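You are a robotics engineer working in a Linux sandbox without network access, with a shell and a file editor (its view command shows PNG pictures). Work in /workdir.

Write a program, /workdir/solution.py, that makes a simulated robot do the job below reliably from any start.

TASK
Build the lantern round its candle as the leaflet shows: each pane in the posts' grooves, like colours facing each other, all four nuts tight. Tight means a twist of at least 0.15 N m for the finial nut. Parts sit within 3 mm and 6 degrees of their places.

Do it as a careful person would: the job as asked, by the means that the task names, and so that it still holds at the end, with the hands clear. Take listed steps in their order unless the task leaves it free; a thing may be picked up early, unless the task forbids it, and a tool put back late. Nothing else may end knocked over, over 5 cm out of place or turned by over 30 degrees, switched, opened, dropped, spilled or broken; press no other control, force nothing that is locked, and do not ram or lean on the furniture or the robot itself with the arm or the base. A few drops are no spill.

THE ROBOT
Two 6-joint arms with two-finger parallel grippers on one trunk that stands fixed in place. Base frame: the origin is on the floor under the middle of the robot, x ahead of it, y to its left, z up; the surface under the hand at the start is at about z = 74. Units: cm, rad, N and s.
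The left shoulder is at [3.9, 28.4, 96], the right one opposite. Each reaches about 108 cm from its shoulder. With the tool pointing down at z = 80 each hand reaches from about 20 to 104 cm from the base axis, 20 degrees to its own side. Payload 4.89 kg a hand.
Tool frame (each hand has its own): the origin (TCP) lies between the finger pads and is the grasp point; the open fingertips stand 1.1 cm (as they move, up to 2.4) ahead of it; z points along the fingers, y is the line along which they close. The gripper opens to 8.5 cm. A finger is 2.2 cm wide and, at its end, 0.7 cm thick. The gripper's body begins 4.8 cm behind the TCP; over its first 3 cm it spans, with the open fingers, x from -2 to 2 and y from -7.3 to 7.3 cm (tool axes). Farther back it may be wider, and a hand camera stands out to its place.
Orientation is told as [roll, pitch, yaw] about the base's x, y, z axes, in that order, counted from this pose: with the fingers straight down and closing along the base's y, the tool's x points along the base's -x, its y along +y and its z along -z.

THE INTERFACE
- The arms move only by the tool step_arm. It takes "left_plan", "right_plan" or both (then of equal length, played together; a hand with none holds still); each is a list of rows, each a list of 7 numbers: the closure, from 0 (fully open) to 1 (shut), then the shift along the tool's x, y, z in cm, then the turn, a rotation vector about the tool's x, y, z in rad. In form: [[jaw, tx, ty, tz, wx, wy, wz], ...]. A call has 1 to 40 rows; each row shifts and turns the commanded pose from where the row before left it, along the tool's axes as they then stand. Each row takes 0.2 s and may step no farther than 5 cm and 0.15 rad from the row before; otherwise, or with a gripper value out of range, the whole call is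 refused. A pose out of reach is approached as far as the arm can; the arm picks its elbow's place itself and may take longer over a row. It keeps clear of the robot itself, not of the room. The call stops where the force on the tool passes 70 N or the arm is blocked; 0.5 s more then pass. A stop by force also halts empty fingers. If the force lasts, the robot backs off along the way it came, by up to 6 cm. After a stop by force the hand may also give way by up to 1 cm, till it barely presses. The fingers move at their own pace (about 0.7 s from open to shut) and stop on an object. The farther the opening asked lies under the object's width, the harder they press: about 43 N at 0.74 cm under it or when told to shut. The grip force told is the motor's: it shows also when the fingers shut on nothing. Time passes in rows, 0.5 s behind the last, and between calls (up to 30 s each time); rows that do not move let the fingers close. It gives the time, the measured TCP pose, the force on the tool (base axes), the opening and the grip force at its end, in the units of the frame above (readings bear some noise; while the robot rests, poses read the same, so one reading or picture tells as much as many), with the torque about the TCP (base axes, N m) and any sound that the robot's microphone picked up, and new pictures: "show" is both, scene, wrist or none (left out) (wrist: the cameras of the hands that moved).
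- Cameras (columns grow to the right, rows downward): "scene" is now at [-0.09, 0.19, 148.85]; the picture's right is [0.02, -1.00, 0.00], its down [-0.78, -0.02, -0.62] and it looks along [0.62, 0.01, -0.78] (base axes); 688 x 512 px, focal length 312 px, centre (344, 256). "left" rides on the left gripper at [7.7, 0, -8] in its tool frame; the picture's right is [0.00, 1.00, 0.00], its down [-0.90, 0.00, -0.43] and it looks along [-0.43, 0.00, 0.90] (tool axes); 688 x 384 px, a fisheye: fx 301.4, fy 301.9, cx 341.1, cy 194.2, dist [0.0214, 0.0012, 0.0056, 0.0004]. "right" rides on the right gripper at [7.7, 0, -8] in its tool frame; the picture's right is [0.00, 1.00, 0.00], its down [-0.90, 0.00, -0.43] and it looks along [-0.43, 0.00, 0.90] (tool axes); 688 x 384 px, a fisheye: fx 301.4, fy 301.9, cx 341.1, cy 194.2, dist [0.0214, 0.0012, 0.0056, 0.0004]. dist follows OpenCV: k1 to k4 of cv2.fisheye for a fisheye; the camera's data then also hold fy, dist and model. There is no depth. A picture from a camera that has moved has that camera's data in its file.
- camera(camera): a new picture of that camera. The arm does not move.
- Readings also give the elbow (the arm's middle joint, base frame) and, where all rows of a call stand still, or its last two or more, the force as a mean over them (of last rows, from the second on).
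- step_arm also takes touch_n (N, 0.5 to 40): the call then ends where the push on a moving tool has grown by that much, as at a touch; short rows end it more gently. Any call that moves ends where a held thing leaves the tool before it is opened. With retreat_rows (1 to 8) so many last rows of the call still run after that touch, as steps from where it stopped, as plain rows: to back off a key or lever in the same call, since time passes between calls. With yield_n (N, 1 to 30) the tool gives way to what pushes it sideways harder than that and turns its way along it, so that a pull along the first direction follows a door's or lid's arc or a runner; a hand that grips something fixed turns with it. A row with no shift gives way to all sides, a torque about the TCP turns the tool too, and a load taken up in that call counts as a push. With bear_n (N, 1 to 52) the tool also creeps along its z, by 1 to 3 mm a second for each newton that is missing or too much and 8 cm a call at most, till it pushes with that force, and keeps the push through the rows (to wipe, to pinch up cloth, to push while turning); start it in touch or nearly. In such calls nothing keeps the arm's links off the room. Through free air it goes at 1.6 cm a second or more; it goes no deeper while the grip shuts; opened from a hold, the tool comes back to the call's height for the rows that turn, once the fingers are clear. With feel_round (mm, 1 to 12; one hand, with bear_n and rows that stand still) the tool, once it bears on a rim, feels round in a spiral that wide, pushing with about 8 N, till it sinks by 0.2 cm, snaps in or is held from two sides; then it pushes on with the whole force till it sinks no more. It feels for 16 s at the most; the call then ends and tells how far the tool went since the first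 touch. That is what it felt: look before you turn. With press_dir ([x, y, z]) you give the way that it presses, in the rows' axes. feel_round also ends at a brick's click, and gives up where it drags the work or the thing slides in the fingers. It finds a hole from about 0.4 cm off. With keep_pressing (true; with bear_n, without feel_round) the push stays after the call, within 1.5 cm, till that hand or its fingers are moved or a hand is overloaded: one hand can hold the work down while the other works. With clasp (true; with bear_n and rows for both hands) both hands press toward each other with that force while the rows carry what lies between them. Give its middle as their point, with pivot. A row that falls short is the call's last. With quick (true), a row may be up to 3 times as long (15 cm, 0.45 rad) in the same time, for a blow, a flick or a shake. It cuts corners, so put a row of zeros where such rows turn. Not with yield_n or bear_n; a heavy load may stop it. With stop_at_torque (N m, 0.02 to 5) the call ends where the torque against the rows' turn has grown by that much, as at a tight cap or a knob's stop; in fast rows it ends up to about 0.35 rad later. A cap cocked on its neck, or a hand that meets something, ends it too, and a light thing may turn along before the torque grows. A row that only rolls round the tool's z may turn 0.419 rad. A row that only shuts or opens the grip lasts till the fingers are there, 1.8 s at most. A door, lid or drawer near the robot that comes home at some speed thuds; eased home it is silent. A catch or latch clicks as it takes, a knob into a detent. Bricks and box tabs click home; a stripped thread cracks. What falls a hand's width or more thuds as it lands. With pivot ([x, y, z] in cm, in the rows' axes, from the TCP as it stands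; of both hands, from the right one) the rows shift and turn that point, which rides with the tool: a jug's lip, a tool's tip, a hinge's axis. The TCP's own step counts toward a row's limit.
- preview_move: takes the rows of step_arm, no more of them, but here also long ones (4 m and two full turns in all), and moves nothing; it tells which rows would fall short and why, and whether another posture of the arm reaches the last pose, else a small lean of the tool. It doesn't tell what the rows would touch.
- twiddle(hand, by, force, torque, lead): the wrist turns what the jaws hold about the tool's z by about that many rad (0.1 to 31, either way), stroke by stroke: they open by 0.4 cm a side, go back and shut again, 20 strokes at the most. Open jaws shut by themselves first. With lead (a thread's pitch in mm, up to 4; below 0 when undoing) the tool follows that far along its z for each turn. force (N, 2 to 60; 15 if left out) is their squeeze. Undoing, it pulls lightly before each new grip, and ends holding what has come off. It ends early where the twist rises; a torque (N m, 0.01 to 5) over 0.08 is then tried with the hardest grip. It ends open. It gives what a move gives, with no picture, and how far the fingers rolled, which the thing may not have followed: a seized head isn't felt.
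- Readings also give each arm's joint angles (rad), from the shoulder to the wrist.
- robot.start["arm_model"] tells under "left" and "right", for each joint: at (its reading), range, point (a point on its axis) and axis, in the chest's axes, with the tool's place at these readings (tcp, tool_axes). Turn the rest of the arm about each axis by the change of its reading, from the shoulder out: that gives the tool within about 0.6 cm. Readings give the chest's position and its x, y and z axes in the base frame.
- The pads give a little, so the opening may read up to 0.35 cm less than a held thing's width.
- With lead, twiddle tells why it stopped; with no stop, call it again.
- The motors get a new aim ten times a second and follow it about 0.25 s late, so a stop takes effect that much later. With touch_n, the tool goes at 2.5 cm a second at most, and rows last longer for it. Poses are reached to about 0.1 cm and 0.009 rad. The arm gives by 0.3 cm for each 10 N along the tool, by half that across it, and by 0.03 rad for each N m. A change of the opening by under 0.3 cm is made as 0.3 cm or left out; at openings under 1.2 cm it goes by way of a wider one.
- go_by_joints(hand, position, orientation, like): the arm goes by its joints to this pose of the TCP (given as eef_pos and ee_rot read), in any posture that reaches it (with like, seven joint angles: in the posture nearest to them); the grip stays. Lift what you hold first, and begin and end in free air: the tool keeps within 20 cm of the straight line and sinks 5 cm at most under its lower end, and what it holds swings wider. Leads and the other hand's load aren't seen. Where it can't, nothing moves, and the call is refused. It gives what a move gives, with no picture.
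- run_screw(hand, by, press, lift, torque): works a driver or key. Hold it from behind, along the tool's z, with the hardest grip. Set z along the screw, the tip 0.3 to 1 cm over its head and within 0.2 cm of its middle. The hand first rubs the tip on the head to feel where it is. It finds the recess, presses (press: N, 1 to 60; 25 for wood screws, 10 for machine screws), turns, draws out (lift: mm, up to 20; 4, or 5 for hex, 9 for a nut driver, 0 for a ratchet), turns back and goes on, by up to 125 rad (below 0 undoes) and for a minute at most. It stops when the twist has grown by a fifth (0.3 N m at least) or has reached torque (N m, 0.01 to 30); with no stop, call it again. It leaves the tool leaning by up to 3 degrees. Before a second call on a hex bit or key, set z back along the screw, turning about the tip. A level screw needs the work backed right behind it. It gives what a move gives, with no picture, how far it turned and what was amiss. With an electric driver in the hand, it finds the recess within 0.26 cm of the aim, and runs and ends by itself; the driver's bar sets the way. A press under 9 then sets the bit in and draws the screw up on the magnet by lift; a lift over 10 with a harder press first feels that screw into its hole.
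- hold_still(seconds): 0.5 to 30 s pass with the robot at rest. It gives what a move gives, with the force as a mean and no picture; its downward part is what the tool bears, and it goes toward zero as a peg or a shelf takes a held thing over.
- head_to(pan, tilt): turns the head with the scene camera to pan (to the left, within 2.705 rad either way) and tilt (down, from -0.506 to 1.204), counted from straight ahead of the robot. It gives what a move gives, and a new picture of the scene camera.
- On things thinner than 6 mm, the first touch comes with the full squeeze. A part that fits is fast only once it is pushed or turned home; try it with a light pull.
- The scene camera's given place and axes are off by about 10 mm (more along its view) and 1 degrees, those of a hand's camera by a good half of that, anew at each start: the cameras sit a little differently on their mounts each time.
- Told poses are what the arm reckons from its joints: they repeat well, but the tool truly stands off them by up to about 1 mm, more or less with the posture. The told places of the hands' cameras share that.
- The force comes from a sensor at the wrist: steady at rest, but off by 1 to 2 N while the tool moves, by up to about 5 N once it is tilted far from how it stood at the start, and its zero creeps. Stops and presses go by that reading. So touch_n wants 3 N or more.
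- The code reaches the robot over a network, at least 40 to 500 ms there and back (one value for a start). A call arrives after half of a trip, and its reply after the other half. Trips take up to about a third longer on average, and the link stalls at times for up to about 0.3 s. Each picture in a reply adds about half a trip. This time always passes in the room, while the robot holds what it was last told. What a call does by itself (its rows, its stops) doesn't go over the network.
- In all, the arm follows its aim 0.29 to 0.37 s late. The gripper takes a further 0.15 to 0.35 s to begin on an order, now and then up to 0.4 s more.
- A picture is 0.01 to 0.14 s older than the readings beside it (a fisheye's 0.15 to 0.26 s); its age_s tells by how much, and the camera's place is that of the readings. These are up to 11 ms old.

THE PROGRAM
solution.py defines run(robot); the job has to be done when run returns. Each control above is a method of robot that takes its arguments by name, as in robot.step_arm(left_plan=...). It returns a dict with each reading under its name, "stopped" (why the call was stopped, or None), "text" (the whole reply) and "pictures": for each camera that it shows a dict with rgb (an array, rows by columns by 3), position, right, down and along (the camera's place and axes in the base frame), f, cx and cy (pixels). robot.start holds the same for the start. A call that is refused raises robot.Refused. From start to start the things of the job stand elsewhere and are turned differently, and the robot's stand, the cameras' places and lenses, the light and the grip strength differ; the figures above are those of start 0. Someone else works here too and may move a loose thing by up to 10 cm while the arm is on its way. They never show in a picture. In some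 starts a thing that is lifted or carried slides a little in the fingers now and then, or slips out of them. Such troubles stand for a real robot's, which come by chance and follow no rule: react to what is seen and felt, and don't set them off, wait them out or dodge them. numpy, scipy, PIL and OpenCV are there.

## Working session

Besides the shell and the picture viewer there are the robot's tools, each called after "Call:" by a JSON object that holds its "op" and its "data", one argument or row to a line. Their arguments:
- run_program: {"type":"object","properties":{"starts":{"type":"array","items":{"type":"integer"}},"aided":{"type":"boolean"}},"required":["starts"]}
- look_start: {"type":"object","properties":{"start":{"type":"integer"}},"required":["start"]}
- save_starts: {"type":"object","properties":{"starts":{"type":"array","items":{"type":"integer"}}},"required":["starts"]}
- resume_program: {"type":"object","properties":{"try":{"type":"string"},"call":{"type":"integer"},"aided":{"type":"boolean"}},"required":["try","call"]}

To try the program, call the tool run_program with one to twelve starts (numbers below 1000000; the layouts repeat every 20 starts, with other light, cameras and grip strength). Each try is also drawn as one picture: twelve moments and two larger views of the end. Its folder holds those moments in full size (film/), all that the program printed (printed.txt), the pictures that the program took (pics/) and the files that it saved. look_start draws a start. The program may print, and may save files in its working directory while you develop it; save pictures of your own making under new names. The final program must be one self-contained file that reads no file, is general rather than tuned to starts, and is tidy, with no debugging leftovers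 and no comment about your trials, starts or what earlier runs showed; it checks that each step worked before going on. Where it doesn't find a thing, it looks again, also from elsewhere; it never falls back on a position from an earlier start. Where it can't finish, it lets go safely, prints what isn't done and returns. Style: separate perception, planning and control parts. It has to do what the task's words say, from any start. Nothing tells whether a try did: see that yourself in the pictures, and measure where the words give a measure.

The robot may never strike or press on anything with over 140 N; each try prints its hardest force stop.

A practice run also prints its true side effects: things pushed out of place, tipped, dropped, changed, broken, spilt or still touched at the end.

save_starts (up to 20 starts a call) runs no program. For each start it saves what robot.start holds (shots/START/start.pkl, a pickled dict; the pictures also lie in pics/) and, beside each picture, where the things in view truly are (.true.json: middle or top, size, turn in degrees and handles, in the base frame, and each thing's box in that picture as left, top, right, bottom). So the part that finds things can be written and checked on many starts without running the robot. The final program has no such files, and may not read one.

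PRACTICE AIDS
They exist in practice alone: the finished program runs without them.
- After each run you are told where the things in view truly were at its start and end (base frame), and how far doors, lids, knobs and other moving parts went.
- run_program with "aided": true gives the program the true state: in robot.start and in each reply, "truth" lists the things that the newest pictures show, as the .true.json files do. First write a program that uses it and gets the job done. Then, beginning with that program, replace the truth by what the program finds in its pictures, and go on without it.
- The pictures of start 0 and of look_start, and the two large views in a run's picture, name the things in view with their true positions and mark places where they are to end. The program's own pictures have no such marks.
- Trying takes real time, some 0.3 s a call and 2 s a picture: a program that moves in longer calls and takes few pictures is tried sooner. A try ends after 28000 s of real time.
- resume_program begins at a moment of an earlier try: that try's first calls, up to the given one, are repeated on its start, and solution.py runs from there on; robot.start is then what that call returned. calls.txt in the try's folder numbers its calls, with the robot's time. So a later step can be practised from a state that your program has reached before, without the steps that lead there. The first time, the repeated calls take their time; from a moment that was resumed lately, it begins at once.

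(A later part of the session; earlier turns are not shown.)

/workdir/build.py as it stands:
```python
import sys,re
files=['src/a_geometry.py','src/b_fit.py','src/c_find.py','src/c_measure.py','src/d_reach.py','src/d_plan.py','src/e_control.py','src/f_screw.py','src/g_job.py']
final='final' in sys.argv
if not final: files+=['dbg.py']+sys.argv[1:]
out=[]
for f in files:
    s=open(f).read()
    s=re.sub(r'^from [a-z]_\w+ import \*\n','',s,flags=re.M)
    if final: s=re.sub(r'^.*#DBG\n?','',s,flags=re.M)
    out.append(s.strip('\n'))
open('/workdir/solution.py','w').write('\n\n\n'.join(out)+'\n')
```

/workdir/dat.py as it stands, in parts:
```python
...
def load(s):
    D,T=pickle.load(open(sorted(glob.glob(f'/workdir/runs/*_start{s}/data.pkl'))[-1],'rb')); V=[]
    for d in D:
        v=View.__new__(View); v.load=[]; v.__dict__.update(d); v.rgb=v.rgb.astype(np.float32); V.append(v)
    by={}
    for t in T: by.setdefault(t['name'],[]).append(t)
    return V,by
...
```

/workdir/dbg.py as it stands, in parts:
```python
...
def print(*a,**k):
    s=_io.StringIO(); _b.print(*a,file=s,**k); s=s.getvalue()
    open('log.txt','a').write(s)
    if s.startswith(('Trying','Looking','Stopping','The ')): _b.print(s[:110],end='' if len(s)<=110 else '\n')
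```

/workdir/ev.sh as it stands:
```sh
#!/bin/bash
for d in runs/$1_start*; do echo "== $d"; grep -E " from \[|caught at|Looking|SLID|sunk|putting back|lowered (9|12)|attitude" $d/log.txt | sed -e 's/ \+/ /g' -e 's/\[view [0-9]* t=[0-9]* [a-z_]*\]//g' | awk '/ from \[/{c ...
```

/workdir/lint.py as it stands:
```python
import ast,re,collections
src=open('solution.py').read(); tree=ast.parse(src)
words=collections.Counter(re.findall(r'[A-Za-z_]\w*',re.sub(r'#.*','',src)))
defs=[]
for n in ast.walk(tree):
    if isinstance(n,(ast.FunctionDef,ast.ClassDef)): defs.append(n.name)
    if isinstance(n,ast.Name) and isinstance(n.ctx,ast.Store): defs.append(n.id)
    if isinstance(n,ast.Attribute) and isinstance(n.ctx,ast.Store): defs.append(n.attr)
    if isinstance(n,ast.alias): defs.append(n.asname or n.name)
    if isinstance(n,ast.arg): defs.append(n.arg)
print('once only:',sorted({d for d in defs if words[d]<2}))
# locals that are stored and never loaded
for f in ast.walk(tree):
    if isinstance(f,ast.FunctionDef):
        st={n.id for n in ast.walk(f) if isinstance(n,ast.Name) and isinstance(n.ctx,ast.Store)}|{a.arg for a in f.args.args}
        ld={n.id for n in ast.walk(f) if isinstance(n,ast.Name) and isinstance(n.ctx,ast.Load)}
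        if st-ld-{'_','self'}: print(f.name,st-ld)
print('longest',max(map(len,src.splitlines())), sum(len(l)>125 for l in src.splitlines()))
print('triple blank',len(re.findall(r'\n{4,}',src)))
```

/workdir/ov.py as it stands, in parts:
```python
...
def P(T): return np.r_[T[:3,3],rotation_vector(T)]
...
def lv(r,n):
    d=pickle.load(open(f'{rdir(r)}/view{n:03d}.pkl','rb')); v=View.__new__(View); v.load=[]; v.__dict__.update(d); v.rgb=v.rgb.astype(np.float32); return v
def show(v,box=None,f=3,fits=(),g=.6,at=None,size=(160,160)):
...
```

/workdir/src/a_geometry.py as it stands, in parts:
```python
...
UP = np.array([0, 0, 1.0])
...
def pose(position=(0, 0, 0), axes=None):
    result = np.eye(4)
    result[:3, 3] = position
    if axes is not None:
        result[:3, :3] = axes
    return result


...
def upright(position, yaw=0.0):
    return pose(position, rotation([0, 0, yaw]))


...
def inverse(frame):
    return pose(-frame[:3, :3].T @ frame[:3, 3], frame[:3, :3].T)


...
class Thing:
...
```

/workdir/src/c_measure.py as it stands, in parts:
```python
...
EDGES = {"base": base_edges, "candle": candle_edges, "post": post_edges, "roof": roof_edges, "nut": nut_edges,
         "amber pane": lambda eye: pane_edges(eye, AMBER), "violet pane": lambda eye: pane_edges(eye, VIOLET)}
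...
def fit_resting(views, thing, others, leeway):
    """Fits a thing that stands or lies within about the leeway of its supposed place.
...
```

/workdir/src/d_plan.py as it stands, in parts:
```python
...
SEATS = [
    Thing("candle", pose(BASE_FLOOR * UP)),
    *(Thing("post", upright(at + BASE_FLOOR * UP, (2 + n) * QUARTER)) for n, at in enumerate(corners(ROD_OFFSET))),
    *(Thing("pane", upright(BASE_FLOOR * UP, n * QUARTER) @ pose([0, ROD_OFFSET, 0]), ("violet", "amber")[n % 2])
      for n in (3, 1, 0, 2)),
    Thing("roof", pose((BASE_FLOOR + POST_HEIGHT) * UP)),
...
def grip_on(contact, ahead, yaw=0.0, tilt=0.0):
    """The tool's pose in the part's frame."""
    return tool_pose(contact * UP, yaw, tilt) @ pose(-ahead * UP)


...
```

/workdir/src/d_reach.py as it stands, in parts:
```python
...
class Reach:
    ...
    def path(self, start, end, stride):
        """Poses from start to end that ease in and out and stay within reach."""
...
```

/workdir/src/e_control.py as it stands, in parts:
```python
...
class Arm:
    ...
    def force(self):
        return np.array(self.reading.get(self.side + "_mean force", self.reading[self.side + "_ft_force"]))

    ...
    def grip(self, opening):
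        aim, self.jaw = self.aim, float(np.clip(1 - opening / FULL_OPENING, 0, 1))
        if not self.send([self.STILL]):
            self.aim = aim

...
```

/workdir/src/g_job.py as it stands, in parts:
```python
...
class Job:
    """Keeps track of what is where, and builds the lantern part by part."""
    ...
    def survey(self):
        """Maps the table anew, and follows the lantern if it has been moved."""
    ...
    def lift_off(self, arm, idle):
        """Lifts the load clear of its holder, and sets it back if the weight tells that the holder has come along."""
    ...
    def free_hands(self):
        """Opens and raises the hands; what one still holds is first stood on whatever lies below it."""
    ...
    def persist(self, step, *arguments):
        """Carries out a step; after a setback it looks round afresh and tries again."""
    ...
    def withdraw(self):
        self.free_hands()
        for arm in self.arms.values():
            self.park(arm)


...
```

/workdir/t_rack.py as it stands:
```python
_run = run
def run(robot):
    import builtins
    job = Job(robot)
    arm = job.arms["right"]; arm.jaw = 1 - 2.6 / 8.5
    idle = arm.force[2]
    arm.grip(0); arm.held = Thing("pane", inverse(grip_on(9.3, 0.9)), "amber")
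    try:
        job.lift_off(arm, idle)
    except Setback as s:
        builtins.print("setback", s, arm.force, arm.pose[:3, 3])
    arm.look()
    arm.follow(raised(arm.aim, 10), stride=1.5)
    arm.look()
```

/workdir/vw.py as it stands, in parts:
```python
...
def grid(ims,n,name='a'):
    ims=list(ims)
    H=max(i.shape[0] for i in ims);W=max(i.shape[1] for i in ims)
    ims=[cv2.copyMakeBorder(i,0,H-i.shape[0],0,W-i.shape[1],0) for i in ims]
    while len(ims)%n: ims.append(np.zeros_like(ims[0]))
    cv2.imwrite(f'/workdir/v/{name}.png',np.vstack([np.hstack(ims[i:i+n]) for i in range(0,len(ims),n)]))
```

Call:
{"op": "resume_program", "data": {
  "try": "038_start90",
  "call": 222
}}

```text
start 90: the program ran to its end; ended at 509 s after 7 calls; force stops 0; side effects: none; picture: runs/041_start90/film.png
truly, at the start (base frame, cm): lantern candle middle [55.5, -22.5, 76.9], turned 149.0 degrees; grooved post middle [70.0, 16.0, 80.9], turned -82.0 degrees; grooved post middle [70.9, 9.4, 80.9], turned -82.0 degrees; grooved post middle [76.5, 16.9, 80.9], turned -82.0 degrees; grooved post middle [77.5, 10.4, 80.9], turned -82.0 degrees; amber pane middle [70.9, -16.0, 80.2], turned -24.0 degrees; violet pane middle [66.0, -27.0, 80.2], turned -24.0 degrees; amber pane middle [69.3, -19.7, 80.2], turned -24.0 degrees; violet pane middle [67.6, -23.3, 80.2], turned -24.0 degrees; lantern roof middle [57.9, 17.2, 76.1], turned -95.0 degrees; finial nut middle [79.6, -19.2, 75.1], turned 22.0 degrees; finial nut middle [70.4, -38.0, 75.1], turned 163.0 degrees; finial nut middle [52.5, -0.4, 75.1], turned 13.0 degrees; finial nut middle [64.7, -34.2, 75.1], turned 140.0 degrees; pane rack middle [68.4, -21.5, 75.7], turned -114.0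 degrees; peg board middle [73.7, 13.2, 75.5], turned -82.0 degrees
truly, at the end (base frame, cm): lantern candle middle [66.0, -2.5, 78.1], turned 119.0 degrees; grooved post middle [71.2, -7.7, 80.7], turned 90.0 degrees; grooved post middle [60.8, -7.7, 80.7], turned 0.0 degrees; grooved post middle [60.8, 2.7, 80.7], turned -90.0 degrees; grooved post middle [71.2, 2.7, 80.7], turned 180.0 degrees; amber pane middle [71.2, -2.5, 80.6], turned -90.0 degrees; violet pane middle [65.7, -27.7, 80.2], turned -24.0 degrees; amber pane middle [69.2, -20.0, 80.2], turned -24.0 degrees; violet pane middle [67.4, -23.8, 80.2], turned -24.0 degrees; lantern roof middle [57.9, 17.2, 76.1], turned -95.0 degrees; finial nut middle [79.6, -19.2, 75.1], turned 22.0 degrees; finial nut middle [70.4, -38.0, 75.1], turned 163.0 degrees; finial nut middle [52.5, -0.4, 75.1], turned 13.0 degrees; finial nut middle [64.7, -34.2, 75.1], turned 140.0 degrees; pane rack middle [68.3, -22.0, 75.7], turned -114.0 degrees; lantern base middle [66.0, -2.5, 80.7], turned -90.0 degrees
setback something hangs on the amber pane [ 0.05 -0.01 -0.35] [ 69.16 -19.65  84.94]
```

```bash
cd /workdir && python3 - <<'E'
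import sys,pickle
sys.path.insert(0,'src')
from g_job import *
mounts,wood,bases,pane,others=pickle.load(open('tmp.pkl','rb'))
L=lambda d:{k:np.asarray(v).tolist() for k,v in d.items()}
open('t_rack.py','w').write(f'''
def run(robot):
    import builtins
    job = Job(robot)
    mounts, bases = {L(mounts)}, {L(bases)}
    for side, arm in job.arms.items(): arm.mount = np.array(mounts[side])
    job.bases = {{s: np.array(b) for s, b in bases.items()}}; job.table = job.bases["left"][2, 3]
    for seat in SEATS[:6]: job.built[seat] = Thing(seat.kind, seat.pose, seat.colour)
    arm = job.arms["right"]; arm.jaw = 1 - 2.6 / 8.5; job.arms["left"].jaw = 0.6
    idle = arm.force[2]
    arm.grip(0); arm.held = Thing("pane", inverse(grip_on(9.3, 0.9)), "amber")
    try:
        job.lift_off(arm, idle)
    except Setback as s:
        builtins.print("setback", s, arm.force, arm.pose[:3, 3])
    job.free_hands(); job.survey()
    for seat in SEATS[6:9]:
        job.persist(job.fill, seat.name)
    job.persist(job.square_posts)
    job.withdraw()
''')
E
python3 build.py t_rack.py
```

```text
(no output)
```

Call:
{"op": "resume_program", "data": {
  "try": "038_start90",
  "call": 222
}}

```text
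start 90: the program ran to its end; ended at 859 s after 172 calls; force stops 0; side effects: none; picture: runs/042_start90/film.png
truly, at the start (base frame, cm): lantern candle middle [55.5, -22.5, 76.9], turned 149.0 degrees; grooved post middle [70.0, 16.0, 80.9], turned -82.0 degrees; grooved post middle [70.9, 9.4, 80.9], turned -82.0 degrees; grooved post middle [76.5, 16.9, 80.9], turned -82.0 degrees; grooved post middle [77.5, 10.4, 80.9], turned -82.0 degrees; amber pane middle [70.9, -16.0, 80.2], turned -24.0 degrees; violet pane middle [66.0, -27.0, 80.2], turned -24.0 degrees; amber pane middle [69.3, -19.7, 80.2], turned -24.0 degrees; violet pane middle [67.6, -23.3, 80.2], turned -24.0 degrees; lantern roof middle [57.9, 17.2, 76.1], turned -95.0 degrees; finial nut middle [79.6, -19.2, 75.1], turned 22.0 degrees; finial nut middle [70.4, -38.0, 75.1], turned 163.0 degrees; finial nut middle [52.5, -0.4, 75.1], turned 13.0 degrees; finial nut middle [64.7, -34.2, 75.1], turned 140.0 degrees; pane rack middle [68.4, -21.5, 75.7], turned -114.0 degrees; peg board middle [73.7, 13.2, 75.5], turned -82.0 degrees
truly, at the end (base frame, cm): lantern candle middle [66.0, -2.5, 78.1], turned 119.0 degrees; grooved post middle [71.2, -7.7, 80.7], turned 90.0 degrees; grooved post middle [60.8, -7.7, 80.7], turned 0.0 degrees; grooved post middle [60.8, 2.7, 80.7], turned -90.0 degrees; grooved post middle [71.2, 2.7, 80.7], turned 180.0 degrees; amber pane middle [71.2, -2.5, 80.6], turned -90.0 degrees; violet pane middle [66.1, -7.7, 80.6], turned 0.0 degrees; amber pane middle [60.9, -2.5, 80.6], turned -90.0 degrees; violet pane middle [66.1, 2.7, 80.6], turned 0.0 degrees; lantern roof middle [57.9, 17.2, 76.1], turned -95.0 degrees; finial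 nut middle [79.6, -19.2, 75.1], turned 22.0 degrees; finial nut middle [70.4, -38.0, 75.1], turned 163.0 degrees; finial nut middle [52.5, -0.4, 75.1], turned 13.0 degrees; finial nut middle [64.7, -34.2, 75.1], turned 140.0 degrees
setback something hangs on the amber pane [ 0.05 -0.01 -0.35] [ 69.16 -19.65  84.94]
Looking again: the violet pane isn't where it was seen.
```

```bash
cd /workdir && cut -c1-220 runs/042_start90/log.txt
```

```text
      weight amber pane: 6.07
      resurvey 0.8434979838709677 [-0.004 -0.065  0.     0.     0.    -0.   ]
board 0.8
roof 0.79
rack 0.64
posts [0.0, 0.0, 0.03, 0.0]
pane violet 0.98 -0.4; 0.0; pane violet 0.98 -0.1; 0.0; pane amber 0.98 0.2; 0.1; pane amber 0.26 -0.8; nut 0.83; nut 0.82; nut 0.8; nut 0.79; 
      stock [('leaflet', 85.5, -2.2), ('board', 73.5, 13.0), ('roof', 57.8, 17.0), ('rack', 68.2, -22.0), ('violet pane', 65.6, -27.8), ('violet pane', 67.4, -23.9), ('amber pane', 69.2, -20.0), ('nut', 64.5, -34.2), ('n
   [view 12 t=578 views_of]      standing amber pane: 0.98 [-0.134  0.223  0.    -0.009]
   t=578.2 right amber pane from [ 69.205 -19.772] yaw -0.43 tilt 0.0 to [-5.2  0.   1.2]
   [view 13 t=582 locate_lantern]   [view 14 t=587 locate_lantern]   [view 15 t=592 locate_lantern]      located right: 1331 0.85 [0.016 0.113 0.001] False
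   [view 16 t=600 pick_up]      standing amber pane: 0.95 [0.001 0.017 0.    0.   ]
      moment [-0.08, -0.01, 0.01] [-0.25  0.09  0.03]
      weight amber pane: 1.02
   [view 17 t=614 hover]      held amber pane: 1.00 -0.03
      lantern: 421 0.89 [-0.052 -0.009 -0.005]
      lowered 6 -0.03 [-0.2  0.7  1.3]
   [view 18 t=633 confirm]      standing amber pane: 1.00 [-0.     0.105  0.     0.006]
      seated [-0.     0.105  0.006]
   [view 19 t=638 views_of]      standing violet pane: 0.85 [-0.071  0.555  0.    -0.006]
   t=638.3 right violet pane from [ 67.557 -23.383] yaw -0.42 tilt 0.0 to [0.  5.2 1.2]
   [view 20 t=643 locate_lantern]   [view 21 t=648 locate_lantern]   [view 22 t=653 locate_lantern]      located right: 1209 0.85 [-0.026 -0.03  -0.002] False
   [view 23 t=660 pick_up]      standing violet pane: 0.84 [ 0.038  0.009  0.    -0.001]
      moment [-0.17, 0.01, 0.0] [-0.45  0.49  0.61]
      weight violet pane: 1.52
   [view 24 t=674 hover]      held violet pane: 0.98 0.09
      lantern: 424 0.87 [0.001 0.036 0.005]
      lowered 6 0.0 [0.5 0.6 0.8]
   [view 25 t=700 confirm]      standing violet pane: 1.00 [-0.     0.061  0.     0.001]
      seated [-0.     0.061  0.001]
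   [view 26 t=705 views_of]      standing violet pane: 0.55 [0.415 0.963 0.    0.059]
Looking again: the violet pane isn't where it was seen.
      resurvey 0.8110391439031259 [ 0.001 -0.141  0.     0.     0.    -0.002]
board 0.8
roof 0.71
rack 0.7
posts [0.0, 0.0, 0.02, 0.0]
pane violet 0.98 0.4; -0.2; pane violet 0.13 -0.8; pane amber 0.12 0.8; pane amber 0.08 0.0; nut 0.82; nut 0.82; nut 0.82; nut 0.76; 
      stock [('leaflet', 85.5, -2.2), ('board', 73.5, 13.2), ('roof', 58.0, 17.0), ('rack', 68.5, -21.8), ('violet pane', 66.0, -26.8), ('nut', 79.5, -19.2), ('nut', 64.5, -34.2), ('nut', 70.2, -38.0), ('nut', 52.5, -0.5
   [view 39 t=775 views_of]      standing violet pane: 1.00 [ 0.003  0.131  0.    -0.008]
   t=774.8 right violet pane from [ 66.096 -26.666] yaw -0.43 tilt 0.0 to [-0.  -5.2  1.2]
   [view 40 t=779 locate_lantern]   [view 41 t=784 locate_lantern]   [view 42 t=789 locate_lantern]      located right: 1088 0.83 [0.016 0.027 0.001] False
   [view 43 t=796 pick_up]      standing violet pane: 0.95 [-0.034 -0.003  0.     0.001]
      moment [-0.11, -0.02, 0.01] [-0.41  0.92  0.51]
      weight violet pane: 1.61
   [view 44 t=809 hover]      held violet pane: 0.98 0.05
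      lantern: 330 0.86 [-0.017 -0.023  0.   ]
      lowered 6 0.01 [0.1 0.5 1.1]
   [view 45 t=835 confirm]      standing violet pane: 1.00 [ 0.     0.065  0.    -0.001]
      seated [ 0.     0.065 -0.001]
   [view 46 t=840 locate_lantern]   [view 47 t=845 locate_lantern]   [view 48 t=850 locate_lantern]      located right: 986 0.83 [0.009 0.006 0.001] False
      turns [-0.616 -0.007 -0.83   0.043]
```

```bash
cd /workdir && python3 build.py final && python3 lint.py && cp solution.py old/final_d.py && python3 build.py
```

```text
once only: ['run']
longest 124 0
triple blank 0
```

Call:
{"op": "run_program", "data": {
  "starts": [95,96,97,98,99,100,101,102]
}}

```text
start 95: the program ran to its end; ended at 1941 s after 829 calls; force stops 0; side effects: none; picture: runs/043_start95/film.png
truly, at the start (base frame, cm): lantern candle middle [83.8, 5.2, 76.9], turned 24.0 degrees; grooved post middle [77.1, 31.3, 80.9], turned -99.0 degrees; grooved post middle [76.1, 24.7, 80.9], turned -99.0 degrees; grooved post middle [83.6, 30.2, 80.9], turned -99.0 degrees; grooved post middle [82.6, 23.7, 80.9], turned -99.0 degrees; amber pane middle [66.4, -9.7, 80.2], turned 2.0 degrees; violet pane middle [66.9, -21.7, 80.2], turned 2.0 degrees; amber pane middle [66.6, -13.7, 80.2], turned 2.0 degrees; violet pane middle [66.7, -17.7, 80.2], turned 2.0 degrees; lantern roof middle [57.2, 28.8, 76.1], turned 109.0 degrees; finial nut middle [95.4, -22.8, 75.1], turned -3.0 degrees; finial nut middle [43.7, -6.6, 75.1], turned 121.0 degrees; finial nut middle [78.9, -26.0, 75.1], turned 42.0 degrees; finial nut middle [85.0, -4.7, 75.1], turned -6.0 degrees; peg board middle [79.8, 27.5, 75.5], turned -99.0 degrees; pane rack middle [66.7, -15.7,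 75.7], turned -88.0 degrees
truly, at the end (base frame, cm): grooved post middle [65.8, 2.2, 80.7], turned 0.0 degrees; grooved post middle [76.1, 2.2, 80.7], turned 90.0 degrees; grooved post middle [65.8, 12.7, 80.7], turned -90.0 degrees; amber pane middle [65.8, 7.5, 80.6], turned 90.0 degrees; violet pane middle [71.0, 2.2, 80.6], turned -1.0 degrees; lantern roof middle [71.0, 7.4, 88.3], turned 90.0 degrees; finial nut middle [76.2, 12.6, 87.6], turned 88.0 degrees; finial nut middle [76.2, 2.2, 87.6], turned -107.0 degrees; finial nut middle [65.8, 12.7, 87.6], turned 70.0 degrees; finial nut middle [65.8, 2.3, 87.6], turned 134.0 degrees
Looking again: the nut isn't where it was seen.
Looking again: the nut left the right hand.
Looking again: the nut left the right hand.
Looking again: the nut left the right hand.
Looking again: the nut left the right hand.
The lantern is built, and its four nuts are tight.

start 96: the program ran to its end; ended at 2058 s after 929 calls; force stops 0; side effects: none; picture: runs/043_start96/film.png
truly, at the start (base frame, cm): lantern candle middle [48.4, 7.3, 76.9], turned -147.0 degrees; grooved post middle [75.0, 24.6, 80.9], turned -56.0 degrees; grooved post middle [78.7, 19.1, 80.9], turned -56.0 degrees; grooved post middle [80.5, 28.2, 80.9], turned -56.0 degrees; grooved post middle [84.1, 22.7, 80.9], turned -56.0 degrees; amber pane middle [63.8, -11.8, 80.2], turned 36.0 degrees; violet pane middle [70.9, -21.5, 80.2], turned 36.0 degrees; amber pane middle [66.2, -15.0, 80.2], turned 36.0 degrees; violet pane middle [68.6, -18.3, 80.2], turned 36.0 degrees; lantern roof middle [57.6, 22.4, 76.1], turned -154.0 degrees; finial nut middle [56.3, 9.5, 75.1], turned -129.0 degrees; finial nut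 middle [59.3, -1.8, 75.1], turned 10.0 degrees; finial nut middle [53.4, -24.6, 75.1], turned -131.0 degrees; finial nut middle [54.5, -2.2, 75.1], turned 116.0 degrees; pane rack middle [67.4, -16.7, 75.7], turned -54.0 degrees; lantern base middle [71.0, 2.5, 80.7], turned -90.0 degrees
truly, at the end (base frame, cm): grooved post middle [65.6, -2.6, 80.7], turned -1.0 degrees; grooved post middle [65.6, 7.8, 80.7], turned -91.0 degrees; grooved post middle [75.9, -2.8, 80.7], turned 89.0 degrees; grooved post middle [76.1, 7.6, 80.7], turned 179.0 degrees; amber pane middle [65.6, 2.7, 80.6], turned 89.0 degrees; amber pane middle [76.0, 2.5, 80.6], turned 89.0 degrees; violet pane middle [70.8, -2.7, 80.6], turned -1.0 degrees; lantern roof middle [70.8, 2.5, 88.3], turned 179.0 degrees; finial nut middle [76.0, 7.7, 87.6], turned 32.0 degrees; finial nut middle [76.0, -2.7, 87.6], turned 70.0 degrees; finial nut middle [65.6, 7.7, 87.6], turned -101.0 degrees; finial nut middle [65.6, -2.7, 87.6], turned -106.0 degrees
Looking again: the candle doesn't go in.
Looking again: the post has slid in the fingers.
Looking again: the nut isn't where it was seen.
Looking again: the nut left the left hand.
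The lantern is built, and its four nuts are tight.

start 97: the program ran to its end; ended at 1476 s after 663 calls; force stops 0; side effects: none; picture: runs/043_start97/film.png
truly, at the start (base frame, cm): lantern candle middle [70.7, -10.7, 76.9], turned 5.0 degrees; grooved post middle [72.1, 30.8, 80.9], turned -58.0 degrees; grooved post middle [75.5, 25.2, 80.9], turned -58.0 degrees; grooved post middle [77.7, 34.3, 80.9], turned -58.0 degrees; grooved post middle [81.1, 28.7, 80.9], turned -58.0 degrees; amber pane middle [82.9, -4.1, 80.2], turned -8.0 degrees; violet pane middle [81.2, -16.0, 80.2], turned -8.0 degrees; amber pane middle [82.4, -8.1, 80.2], turned -8.0 degrees; violet pane middle [81.8, -12.0, 80.2], turned -8.0 degrees; lantern roof middle [48.9, 17.3, 76.1], turned -110.0 degrees; finial nut middle [85.4, 10.4, 75.1], turned 73.0 degrees; finial nut middle [44.1, -20.7, 75.1], turned -52.0 degrees; finial nut middle [50.7, -16.7, 75.1], turned -117.0 degrees; finial nut middle [60.0, -11.5, 75.1], turned -44.0 degrees; pane rack middle [82.1, -10.1, 75.7], turned -98.0 degrees; peg board middle [76.6, 29.8, 75.5], turned -58.0 degrees
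truly, at the end (base frame, cm): grooved post middle [76.3, 2.2, 80.7], turned 90.0 degrees; grooved post middle [65.8, 2.2, 80.7], turned 0.0 degrees; grooved post middle [65.8, 12.6, 80.7], turned -90.0 degrees; grooved post middle [76.2, 12.6, 80.7], turned -180.0 degrees; amber pane middle [76.2, 7.5, 80.6], turned -89.0 degrees; violet pane middle [71.1, 2.2, 80.6], turned 0.0 degrees; amber pane middle [65.8, 7.4, 80.6], turned -90.0 degrees; lantern roof middle [70.9, 7.4, 88.3], turned -90.0 degrees; finial nut middle [76.2, 12.6, 87.6], turned -11.0 degrees; finial nut middle [76.2, 2.2, 87.6], turned 26.0 degrees; finial nut middle [65.8, 12.6, 87.6], turned -44.0 degrees; finial nut middle [65.8, 2.2, 87.6], turned 102.0 degrees
The lantern is built, and its four nuts are tight.

start 98: the program ran to its end; ended at 1401 s after 649 calls; force stops 0; side effects: none; picture: runs/043_start98/film.png
truly, at the start (base frame, cm): lantern candle middle [88.3, 10.9, 76.9], turned 93.0 degrees; grooved post middle [75.4, 26.7, 80.9], turned -94.0 degrees; grooved post middle [74.9, 20.1, 80.9], turned -94.0 degrees; grooved post middle [82.0, 26.2, 80.9], turned -94.0 degrees; grooved post middle [81.5, 19.6, 80.9], turned -94.0 degrees; amber pane middle [77.3, -3.6, 80.2], turned -2.0 degrees; violet pane middle [77.0, -15.6, 80.2], turned -2.0 degrees; amber pane middle [77.2, -7.6, 80.2], turned -2.0 degrees; violet pane middle [77.1, -11.6, 80.2], turned -2.0 degrees; lantern roof middle [62.5, 34.8, 76.1], turned -100.0 degrees; finial nut middle [57.5, 3.3, 75.1], turned -155.0 degrees; finial nut middle [63.9, -3.0, 75.1], turned 166.0 degrees; finial nut middle [73.5, -29.5, 75.1], turned -99.0 degrees; finial nut middle [56.7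, -20.2, 75.1], turned 78.0 degrees; peg board middle [78.5, 23.1, 75.5], turned -94.0 degrees; pane rack middle [77.1, -9.6, 75.7], turned -92.0 degrees
truly, at the end (base frame, cm): grooved post middle [70.8, 2.2, 80.7], turned -1.0 degrees; grooved post middle [81.2, 2.2, 80.7], turned 90.0 degrees; grooved post middle [70.9, 12.6, 80.7], turned -91.0 degrees; amber pane middle [70.9, 7.4, 80.6], turned -91.0 degrees; violet pane middle [75.9, 2.2, 80.6], turned 0.0 degrees; lantern roof middle [76.1, 7.4, 88.3], turned -90.0 degrees; finial nut middle [70.8, 12.6, 87.6], turned -106.0 degrees; finial nut middle [81.2, 12.6, 87.6], turned -161.0 degrees; finial nut middle [70.8, 2.2, 87.6], turned 38.0 degrees; finial nut middle [81.2, 2.2, 87.6], turned -153.0 degrees
Looking again: the candle isn't where it was seen.
The lantern is built, and its four nuts are tight.

start 99: the program ran to its end; ended at 1533 s after 677 calls; force stops 0; side effects: none; picture: runs/043_start99/film.png
truly, at the start (base frame, cm): lantern candle middle [85.2, -5.7, 76.9], turned 114.0 degrees; grooved post middle [79.0, 27.3, 80.9], turned -89.0 degrees; grooved post middle [79.1, 20.7, 80.9], turned -89.0 degrees; grooved post middle [85.6, 27.4, 80.9], turned -89.0 degrees; grooved post middle [85.7, 20.8, 80.9], turned -89.0 degrees; amber pane middle [74.0, -5.7, 80.2], turned 0.0 degrees; violet pane middle [74.1, -17.7, 80.2], turned 0.0 degrees; amber pane middle [74.0, -9.7, 80.2], turned 0.0 degrees; violet pane middle [74.1, -13.7, 80.2], turned 0.0 degrees; lantern roof middle [59.4, 34.8, 76.1], turned 80.0 degrees; finial nut middle [56.9, -17.6, 75.1], turned 170.0 degrees; finial nut middle [58.3, 17.5, 75.1], turned 6.0 degrees; finial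 nut middle [49.8, 0.8, 75.1], turned -2.0 degrees; finial nut middle [58.2, 11.9, 75.1], turned 24.0 degrees; pane rack middle [74.0, -11.7, 75.7], turned -90.0 degrees; peg board middle [82.3, 24.1, 75.5], turned -89.0 degrees
truly, at the end (base frame, cm): grooved post middle [65.6, 2.3, 80.7], turned -1.0 degrees; grooved post middle [76.1, 2.3, 80.7], turned 90.0 degrees; grooved post middle [76.1, 12.6, 80.7], turned 180.0 degrees; grooved post middle [65.8, 12.7, 80.7], turned -90.0 degrees; amber pane middle [65.7, 7.5, 80.6], turned 89.0 degrees; amber pane middle [76.1, 7.4, 80.6], turned 90.0 degrees; violet pane middle [70.9, 2.2, 80.6], turned 0.0 degrees; lantern roof middle [71.0, 7.5, 88.3], turned 89.0 degrees; finial nut middle [65.8, 12.7, 87.6], turned -58.0 degrees; finial nut middle [76.2, 12.6, 87.6], turned -174.0 degrees; finial nut middle [76.1, 2.2, 87.6], turned 85.0 degrees; finial nut middle [65.7, 2.3, 87.6], turned 163.0 degrees
Looking again: the nut has slid in the fingers.
The lantern is built, and its four nuts are tight.

start 100: the program ran to its end; ended at 1652 s after 723 calls; force stops 0; side effects: none; picture: runs/043_start100/film.png
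truly, at the start (base frame, cm): lantern candle middle [44.0, -25.2, 76.9], turned -9.0 degrees; grooved post middle [67.8, 24.4, 80.9], turned -53.0 degrees; grooved post middle [71.7, 19.1, 80.9], turned -53.0 degrees; grooved post middle [73.0, 28.4, 80.9], turned -53.0 degrees; grooved post middle [77.0, 23.1, 80.9], turned -53.0 degrees; amber pane middle [63.6, -19.3, 80.2], turned -1.0 degrees; violet pane middle [63.3, -31.3, 80.2], turned -1.0 degrees; amber pane middle [63.5, -23.3, 80.2], turned -1.0 degrees; violet pane middle [63.4, -27.3, 80.2], turned -1.0 degrees; lantern roof middle [46.1, 6.1, 76.1], turned 128.0 degrees; finial nut middle [65.9, 10.6, 75.1], turned 155.0 degrees; finial nut middle [72.5, -18.4, 75.1], turned -103.0 degrees; finial nut middle [53.9, -14.7, 75.1], turned -51.0 degrees; finial nut middle [44.5, -11.0, 75.1], turned -150.0 degrees; pane rack middle [63.5, -25.3, 75.7], turned -91.0 degrees; lantern base middle [66.0, -2.5, 80.7], turned -90.0 degrees
truly, at the end (base frame, cm): grooved post middle [71.2, -7.7, 80.7], turned 89.0 degrees; grooved post middle [60.8, -7.8, 80.7], turned -1.0 degrees; grooved post middle [60.9, 2.6, 80.7], turned -90.0 degrees; violet pane middle [66.0, -7.8, 80.6], turned 0.0 degrees; amber pane middle [60.9, -2.6, 80.6], turned -90.0 degrees; lantern roof middle [66.1, -2.6, 88.3], turned 89.0 degrees; finial nut middle [60.8, -7.7, 87.6], turned -21.0 degrees; finial nut middle [71.2, 2.6, 87.6], turned 31.0 degrees; finial nut middle [60.8, 2.7, 87.6], turned 87.0 degrees; finial nut middle [71.2, -7.8, 87.6], turned -121.0 degrees; pane rack middle [63.5, -25.3, 75.7], turned -91.0 degrees
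Looking again: the candle isn't where it was seen.
Looking again: the nut left the right hand.
The lantern is built, and its four nuts are tight.

start 101: the program ran to its end; ended at 1380 s after 633 calls; force stops 0; side effects: none; picture: runs/043_start101/film.png
truly, at the start (base frame, cm): lantern candle middle [56.6, -4.7, 76.9], turned 125.0 degrees; grooved post middle [83.0, 24.0, 80.9], turned -98.0 degrees; grooved post middle [82.0, 17.4, 80.9], turned -98.0 degrees; grooved post middle [89.5, 23.0, 80.9], turned -98.0 degrees; grooved post middle [88.5, 16.5, 80.9], turned -98.0 degrees; amber pane middle [74.2, -17.3, 80.2], turned 4.0 degrees; violet pane middle [75.1, -29.2, 80.2], turned 4.0 degrees; amber pane middle [74.5, -21.2, 80.2], turned 4.0 degrees; violet pane middle [74.8, -25.2, 80.2], turned 4.0 degrees; lantern roof middle [67.8, 20.9, 76.1], turned 129.0 degrees; finial nut middle [48.5, -27.4, 75.1], turned 151.0 degrees; finial nut middle [84.8, -37.8, 75.1], turned -156.0 degrees; finial nut middle [85.8, -15.9, 75.1], turned 52.0 degrees; finial nut middle [71.0, -34.9, 75.1], turned 69.0 degrees; pane rack middle [74.6, -23.2, 75.7], turned -86.0 degrees; peg board middle [85.7, 20.2, 75.5], turned -98.0 degrees
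truly, at the end (base frame, cm): grooved post middle [70.7, -7.8, 80.7], turned -1.0 degrees; grooved post middle [81.2, -7.7, 80.7], turned 90.0 degrees; grooved post middle [70.8, 2.7, 80.7], turned -91.0 degrees; amber pane middle [70.8, -2.5, 80.6], turned 89.0 degrees; violet pane middle [76.0, -7.7, 80.6], turned 0.0 degrees; lantern roof middle [76.0, -2.6, 88.3], turned 90.0 degrees; finial nut middle [81.2, -7.8, 87.6], turned -161.0 degrees; finial nut middle [70.8, -7.7, 87.6], turned -111.0 degrees; finial nut middle [81.2, 2.6, 87.6], turned -155.0 degrees; finial nut middle [70.8, 2.7, 87.6], turned 109.0 degrees
The lantern is built, and its four nuts are tight.

start 102: the program ran to its end; ended at 1696 s after 715 calls; force stops 0; side effects: none; picture: runs/043_start102/film.png
truly, at the start (base frame, cm): lantern candle middle [52.8, 16.5, 76.9], turned 7.0 degrees; grooved post middle [73.6, 34.0, 80.9], turned -108.0 degrees; grooved post middle [71.5, 27.7, 80.9], turned -108.0 degrees; grooved post middle [79.9, 31.9, 80.9], turned -108.0 degrees; grooved post middle [77.8, 25.6, 80.9], turned -108.0 degrees; amber pane middle [75.4, -3.3, 80.2], turned 16.0 degrees; violet pane middle [78.8, -14.8, 80.2], turned 16.0 degrees; amber pane middle [76.5, -7.2, 80.2], turned 16.0 degrees; violet pane middle [77.7, -11.0, 80.2], turned 16.0 degrees; lantern roof middle [49.4, 31.4, 76.1], turned -133.0 degrees; finial nut middle [60.6, 18.2, 75.1], turned 79.0 degrees; finial nut middle [87.3, -8.4, 75.1], turned 3.0 degrees; finial nut middle [82.8, 3.9, 75.1], turned 102.0 degrees; finial nut middle [82.4, 15.2, 75.1], turned 27.0 degrees; peg board middle [75.7, 29.8, 75.5], turned -108.0 degrees; pane rack middle [77.1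, -9.1, 75.7], turned -74.0 degrees
truly, at the end (base frame, cm): grooved post middle [65.6, 7.3, 80.7], turned -1.0 degrees; grooved post middle [76.1, 7.2, 80.7], turned 89.0 degrees; grooved post middle [76.2, 17.6, 80.7], turned 180.0 degrees; grooved post middle [65.8, 17.8, 80.7], turned -90.0 degrees; amber pane middle [65.7, 12.6, 80.6], turned 89.0 degrees; violet pane middle [70.8, 7.3, 80.6], turned -1.0 degrees; amber pane middle [76.1, 12.5, 80.6], turned 89.0 degrees; lantern roof middle [70.9, 12.5, 88.3], turned -91.0 degrees; finial nut middle [76.1, 7.2, 87.6], turned -179.0 degrees; finial nut middle [65.7, 7.3, 87.6], turned 128.0 degrees; finial nut middle [76.2, 17.6, 87.6], turned -162.0 degrees; finial nut middle [65.8, 17.7, 87.6], turned 48.0 degrees
The lantern is built, and its four nuts are tight.
```

```bash
cd /workdir && ./ev.sh 043
```

```text
== runs/043_start100
    right candle from t=147.3 | Looking again: the candle isn't where it was seen.
    left post from t=285.0 |  SLID post: 1.00 1.55
    right amber pane t=513.1 caught x1  caught at [ 0. 0. 0. 10.99]
    right amber pane t=609.1 |  SLID amber pane: 1.00 0.76
    right violet pane t=749.1 caught x4  caught at [ 0. 0.05 -0.05 10.99]
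    right nut from t=938.9 | Looking again: the nut left the right hand.
== runs/043_start101
    left post from t=290.8 |  SLID post: 0.98 0.37
    right amber pane t=395.6 |  SLID amber pane: 1.00 0.58
    right amber pane t=395.6 caught x3  caught at [ 0. -0.05 0.05 10.9 ]
    right violet pane t=569.9 |  SLID violet pane: 1.00 0.62
    right violet pane t=637.6 caught x4  caught at [ 0. 0.05 -0.05 11.02]
== runs/043_start102
    left amber pane t=504.0 caught x19  caught at [ 0. 0.2 0. 11. ]
    left nut from t=1538.7 |  SLID nut: 0.97 0.18
== runs/043_start95
    right violet pane t=548.1 |  SLID violet pane: 0.73 0.09
    right violet pane t=548.1 caught x1  caught at [ 0. 0. 0. 10.96]
    left roof from t=751.1 |  lowered 9 0.36 [ 0.8 -0.1 1.6]
    left roof from t=751.1 |  lowered 12 0.36 [0.4 0.6 1.4]
    right nut from t=813.1 | Looking again: the nut isn't where it was seen.
    right nut from t=904.1 | Looking again: the nut left the right hand.
    right nut from t=1004.2 | Looking again: the nut left the right hand.
    right nut from t=1099.1 | Looking again: the nut left the right hand.
    right nut from t=1682.1 | Looking again: the nut left the right hand.
    right nut from t=1779.9 |  SLID nut: 0.82 0.06
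== runs/043_start96
    left candle from t=139.5 caught x19  caught at [0.24 0. 0. 1.19]
    left candle from t=139.5 |  putting back
    left candle from t=139.5 |  SLID candle: 0.87 0.58
    left candle from t=139.5 | Looking again: the candle doesn't go in.
    left candle from t=405.1 |  attitude 0.81 0.62 0.71
    left post from t=598.2 |  SLID post: 0.69 2.18
    left post from t=598.2 |  putting back
    left post from t=598.2 |  SLID post: 0.71 1.97
    left post from t=598.2 | Looking again: the post has slid in the fingers.
    left post from t=726.4 caught x1  caught at [ 0. 0. 0. 12.2]
    left post from t=851.9 |  SLID post: 1.00 2.18
    left nut from t=1241.9 | Looking again: the nut isn't where it was seen.
    left nut from t=1330.0 | Looking again: the nut left the left hand.
    left nut from t=1884.4 |  SLID nut: 0.75 0.08
== runs/043_start97
    right amber pane t=416.6 caught x4  caught at [ 0. 0.05 -0.05 10.99]
    left roof from t=769.6 |  SLID roof: 0.75 0.09
== runs/043_start98
    left candle from t=134.9 | Looking again: the candle isn't where it was seen.
== runs/043_start99
    right violet pane t=638.2 caught x5  caught at [ 0. -0.05 -0.05 10.98]
    left nut from t=1269.0 |  SLID nut: 0.58 0.12
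    left nut from t=1269.0 |  putting back
    left nut from t=1269.0 | Looking again: the nut has slid in the fingers.
    left nut from t=1387.5 |  SLID nut: 0.68 0.12
```

```bash
cd /workdir && grep -A8 "t=504.0" runs/043_start102/log.txt | cut -c1-200; grep -B1 "t=504.0" runs/043_start102/log.txt | head -1 | cut -c1-200;  grep -A32 "t=504.0" runs/043_start102/log.txt | tail -7| cut -c1-200; echo ----96; grep -B3 -A34 "t=139.5" runs/043_start96/log.txt | cut -c1-160 | grep -v "caught at \[.*1\.[12]"; echo ---95; sed -n '/t=751.1/,/t=1099.1/p' runs/043_start95/log.txt | grep -v "^board\|^rack\|^posts\|^pane\|stock\|stroke" | cut -c1-170
```

```text
   t=504.0 left amber pane from [76.526 -7.159] yaw -2.85 tilt 0.0 to [ 5.2 -0.   1.2]
   [view 54 t=508 locate_lantern]   [view 55 t=514 locate_lantern]   [view 56 t=519 locate_lantern]      located left: 1412 0.84 [ 0.025  0.016 -0.002] False
   [view 57 t=532 pick_up]      standing amber pane: 0.79 [-0.29  -0.011  0.     0.003]
      moment [0.07, -0.04, -0.02] [-0.51 -0.6  -0.13]
      weight amber pane: 0.60
   [view 58 t=547 hover]      held amber pane: 0.86 0.04
      lantern: 477 0.90 [ 0.013 -0.007 -0.001]
      caught at [ 0.    0.    0.   10.98]
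      caught at [ 0.   -0.05 -0.05 10.97]
   [view 53 t=504 views_of]      standing amber pane: 0.94 [-0.019  0.074  0.    -0.024]
      lowered 6 0.01 [0.1 0.7 0.2]
   [view 59 t=718 locate_lantern]   [view 60 t=724 locate_lantern]   [view 61 t=729 locate_lantern]      located left: 1417 0.78 [ 0.004 -0.016 -0.001] True
   [view 62 t=732 confirm]      standing amber pane: 1.00 [ 0.     0.03   0.    -0.002]
      seated [ 0.     0.03  -0.002]
   [view 63 t=746 views_of]      standing amber pane: 0.93 [ 0.041  0.142  0.    -0.027]
   t=745.8 right amber pane from [75.422 -3.241] yaw 0.29 tilt 0.0 to [-5.2  0.   1.2]
   [view 64 t=751 locate_lantern]   [view 65 t=758 locate_lantern]   [view 66 t=764 locate_lantern]      located right: 1288 0.87 [-0.021 -0.001 -0.002] False
----96
      stock [('leaflet', 90.2, 2.5), ('board', 79.2, 23.5), ('roof', 57.5, 22.0), ('rack', 67.5, -16.8), ('post', 80.2, 28.1), ('post', 74.7, 24.5), ('post', 78
   [view 24 t=140 views_of]      standing candle: 0.99 [ 0.156 -0.085  0.     0.   ]
      speck 33.9
   t=139.5 left candle from [48.406  7.165] yaw -0.0 tilt 0.0 to [0.  0.  1.2]
   [view 25 t=145 pick_up]      standing candle: 0.93 [0.038 0.011 0.    0.   ]
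      moment [0.06, 0.03, -0.01] [ 0.14 -0.06  0.41]
      weight candle: 0.98
   [view 26 t=163 hover]      held candle: 0.84 0.16
      lantern: 75 0.99 [0.052 0.031 0.001]
      caught at [0.   0.   0.   0.48]
      caught at [-0.06 -0.1   0.    0.5 ]
      caught at [-0.06  0.1   0.    0.5 ]
      caught at [ 0.06 -0.1   0.    0.52]
      caught at [0.06 0.1  0.   0.48]
      caught at [-0.12  0.    0.    0.78]
      caught at [0.12 0.   0.   0.87]
      caught at [ 0.   -0.2   0.    1.08]
      caught at [0.   0.2  0.   0.53]
      caught at [-0.18 -0.1   0.    0.56]
      caught at [-0.18  0.1   0.    0.64]
      caught at [0.18 0.1  0.   1.09]
      caught at [-0.12 -0.2   0.    1.06]
      caught at [-0.12  0.2   0.    0.58]
      caught at [0.12 0.2  0.   1.08]
      caught at [-0.24  0.    0.    0.57]
      putting back
   [view 27 t=316 hover]      held candle: 0.62 -0.02
      SLID candle: 0.87 0.58
Looking again: the candle doesn't go in.
      resurvey 0.947680157946693 [-0.175  0.065  0.     0.     0.    -0.002]
board 0.79
roof 0.7
rack 0.59
posts [0.7, 0.67, 0.81, 0.89]
pane violet 0.98 0.4; 0.0; pane violet 0.99 -0.1; -0.1; pane amber 0.98 0.4; -0.2; pane amber 1.0 0.1; -0.1; candle 0.84; nut 0.8; nut 0.8; nut 0.79; nut 0.77; 
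---95
   t=751.1 left roof from [57.242 28.844] yaw 0.33 tilt 0.0 to [ 0.   0.  12.2]
   [view 79 t=756 pick_up]      standing roof: 1.00 [ 0.062 -0.026  0.     0.001]
      moment [0.0, 0.02, -0.03] [ 0.16 -0.12  1.26]
      weight roof: 2.19
   [view 80 t=770 hover]      held roof: 0.89 0.07
      spin 0.89 -0.02
      lantern: 88 0.95 [0.048 0.024 0.006]
      lowered 6 0.36 [0.1 0.8 2. ]
      lowered 9 0.36 [ 0.8 -0.1  1.6]
      lowered 12 0.36 [0.4 0.6 1.4]
   [view 81 t=797 confirm]      standing roof: 0.84 [ 0.058 -0.037  0.     0.012]
      seated [ 0.058 -0.037  0.012]
   [view 82 t=813 views_of]      nut stands 1.0
   t=813.1 right nut from [ 95.478 -22.768] yaw 0.79 tilt 0.0 to [ 5.2  5.2 12.5]
   [view 83 t=818 pick_up]      standing nut: 0.00 [0. 0. 0. 0.]
Looking again: the nut isn't where it was seen.
      resurvey 0.8200091365920512 [-0.006  0.017  0.     0.     0.     0.003]
   [view 96 t=904 views_of]      nut stands 1.0
   t=904.1 right nut from [ 92.241 -28.889] yaw -0.0 tilt 0.0 to [ 5.2  5.2 12.5]
   [view 97 t=909 pick_up]      standing nut: 1.00 [-0.028  0.041  0.     0.   ]
      moment [-0.2, 0.03, -0.01] [ 0.    1.32 -0.01]
      weight nut: 1.33
Looking again: the nut left the right hand.
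      resurvey 0.8637956935403105 [-0.004 -0.     0.     0.     0.     0.001]
   [view 110 t=1004 views_of]      nut stands 1.0
   t=1004.2 right nut from [ 88.993 -21.306] yaw 0.79 tilt 0.0 to [ 5.2  5.2 12.5]
   [view 111 t=1009 pick_up]      standing nut: 1.00 [-0.035  0.114  0.     0.   ]
      moment [-0.24, 0.01, 0.0] [-0.05  1.29  0.2 ]
      weight nut: 0.66
Looking again: the nut left the right hand.
      resurvey 0.8583172147001934 [-0.006  0.012  0.     0.     0.     0.002]
   [view 124 t=1099 views_of]      nut stands 1.0
   t=1099.1 right nut from [ 88.328 -20.038] yaw 1.05 tilt 0.0 to [ 5.2  5.2 12.5]
```

```bash
cd /workdir && cat > m102.py <<'E'
from ov import *
from g_job import *
ims=[]
T=upright([76.526,-7.159,74.83],np.radians(16.5))
for n in (53,57):
    v=lv((43,102),n)
    th=Thing('pane',T,'amber')
    rack=Thing('rack',upright([77.1,-9.1,74.03],np.radians(16)))
    m,f=fit_resting([v],th,[rack],.5); print(n,m,P(inverse(T)@f))
    ims.append(show(v,at=f[:3,3]+6*UP,size=(110,250),f=4,fits=[(EDGES[th.name],f)]))
    ims.append(show(v,at=f[:3,3]+6*UP,size=(110,250),f=4))
grid(ims,4)
E
python3 m102.py; grep -h "pick_up\] *standing .* pane" runs/0[34]*_start*/log.txt | sed 's/.*pane: //' | tr -d '[]' | awk '{x=$2<0?-$2:$2; n++; if(x>0.12) print} END{print n}'
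```

```text
53 0.9435107376283846 [-0.002  0.     0.     0.     0.     0.002]
57 0.7875816993464052 [-0.295 -0.012  0.     0.     0.     0.005]
0.99 0.236 0.109 0.012 0.001
0.79 -0.29  -0.011  0.     0.003
167
```

View /workdir/v/a.png

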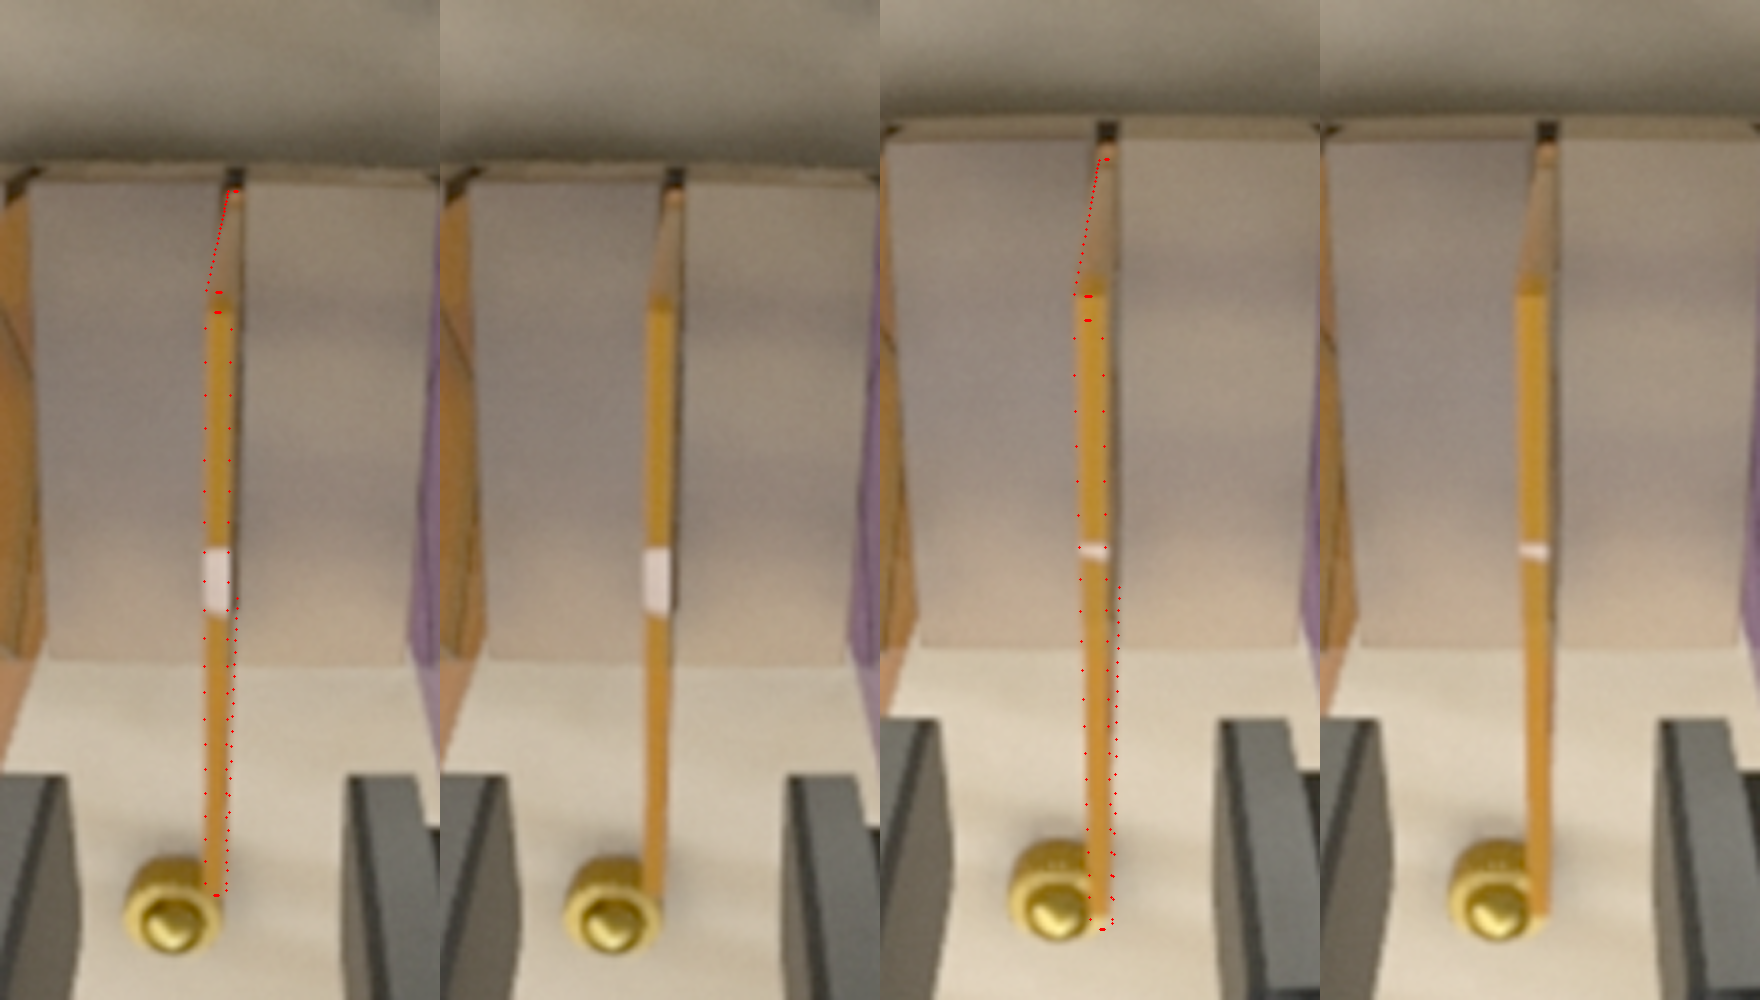

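```bash
cd /workdir && python3 build.py final && python3 lint.py && cmp solution.py old/final_d.py && echo same
```

```text
once only: ['run']
longest 124 0
triple blank 0
same
```

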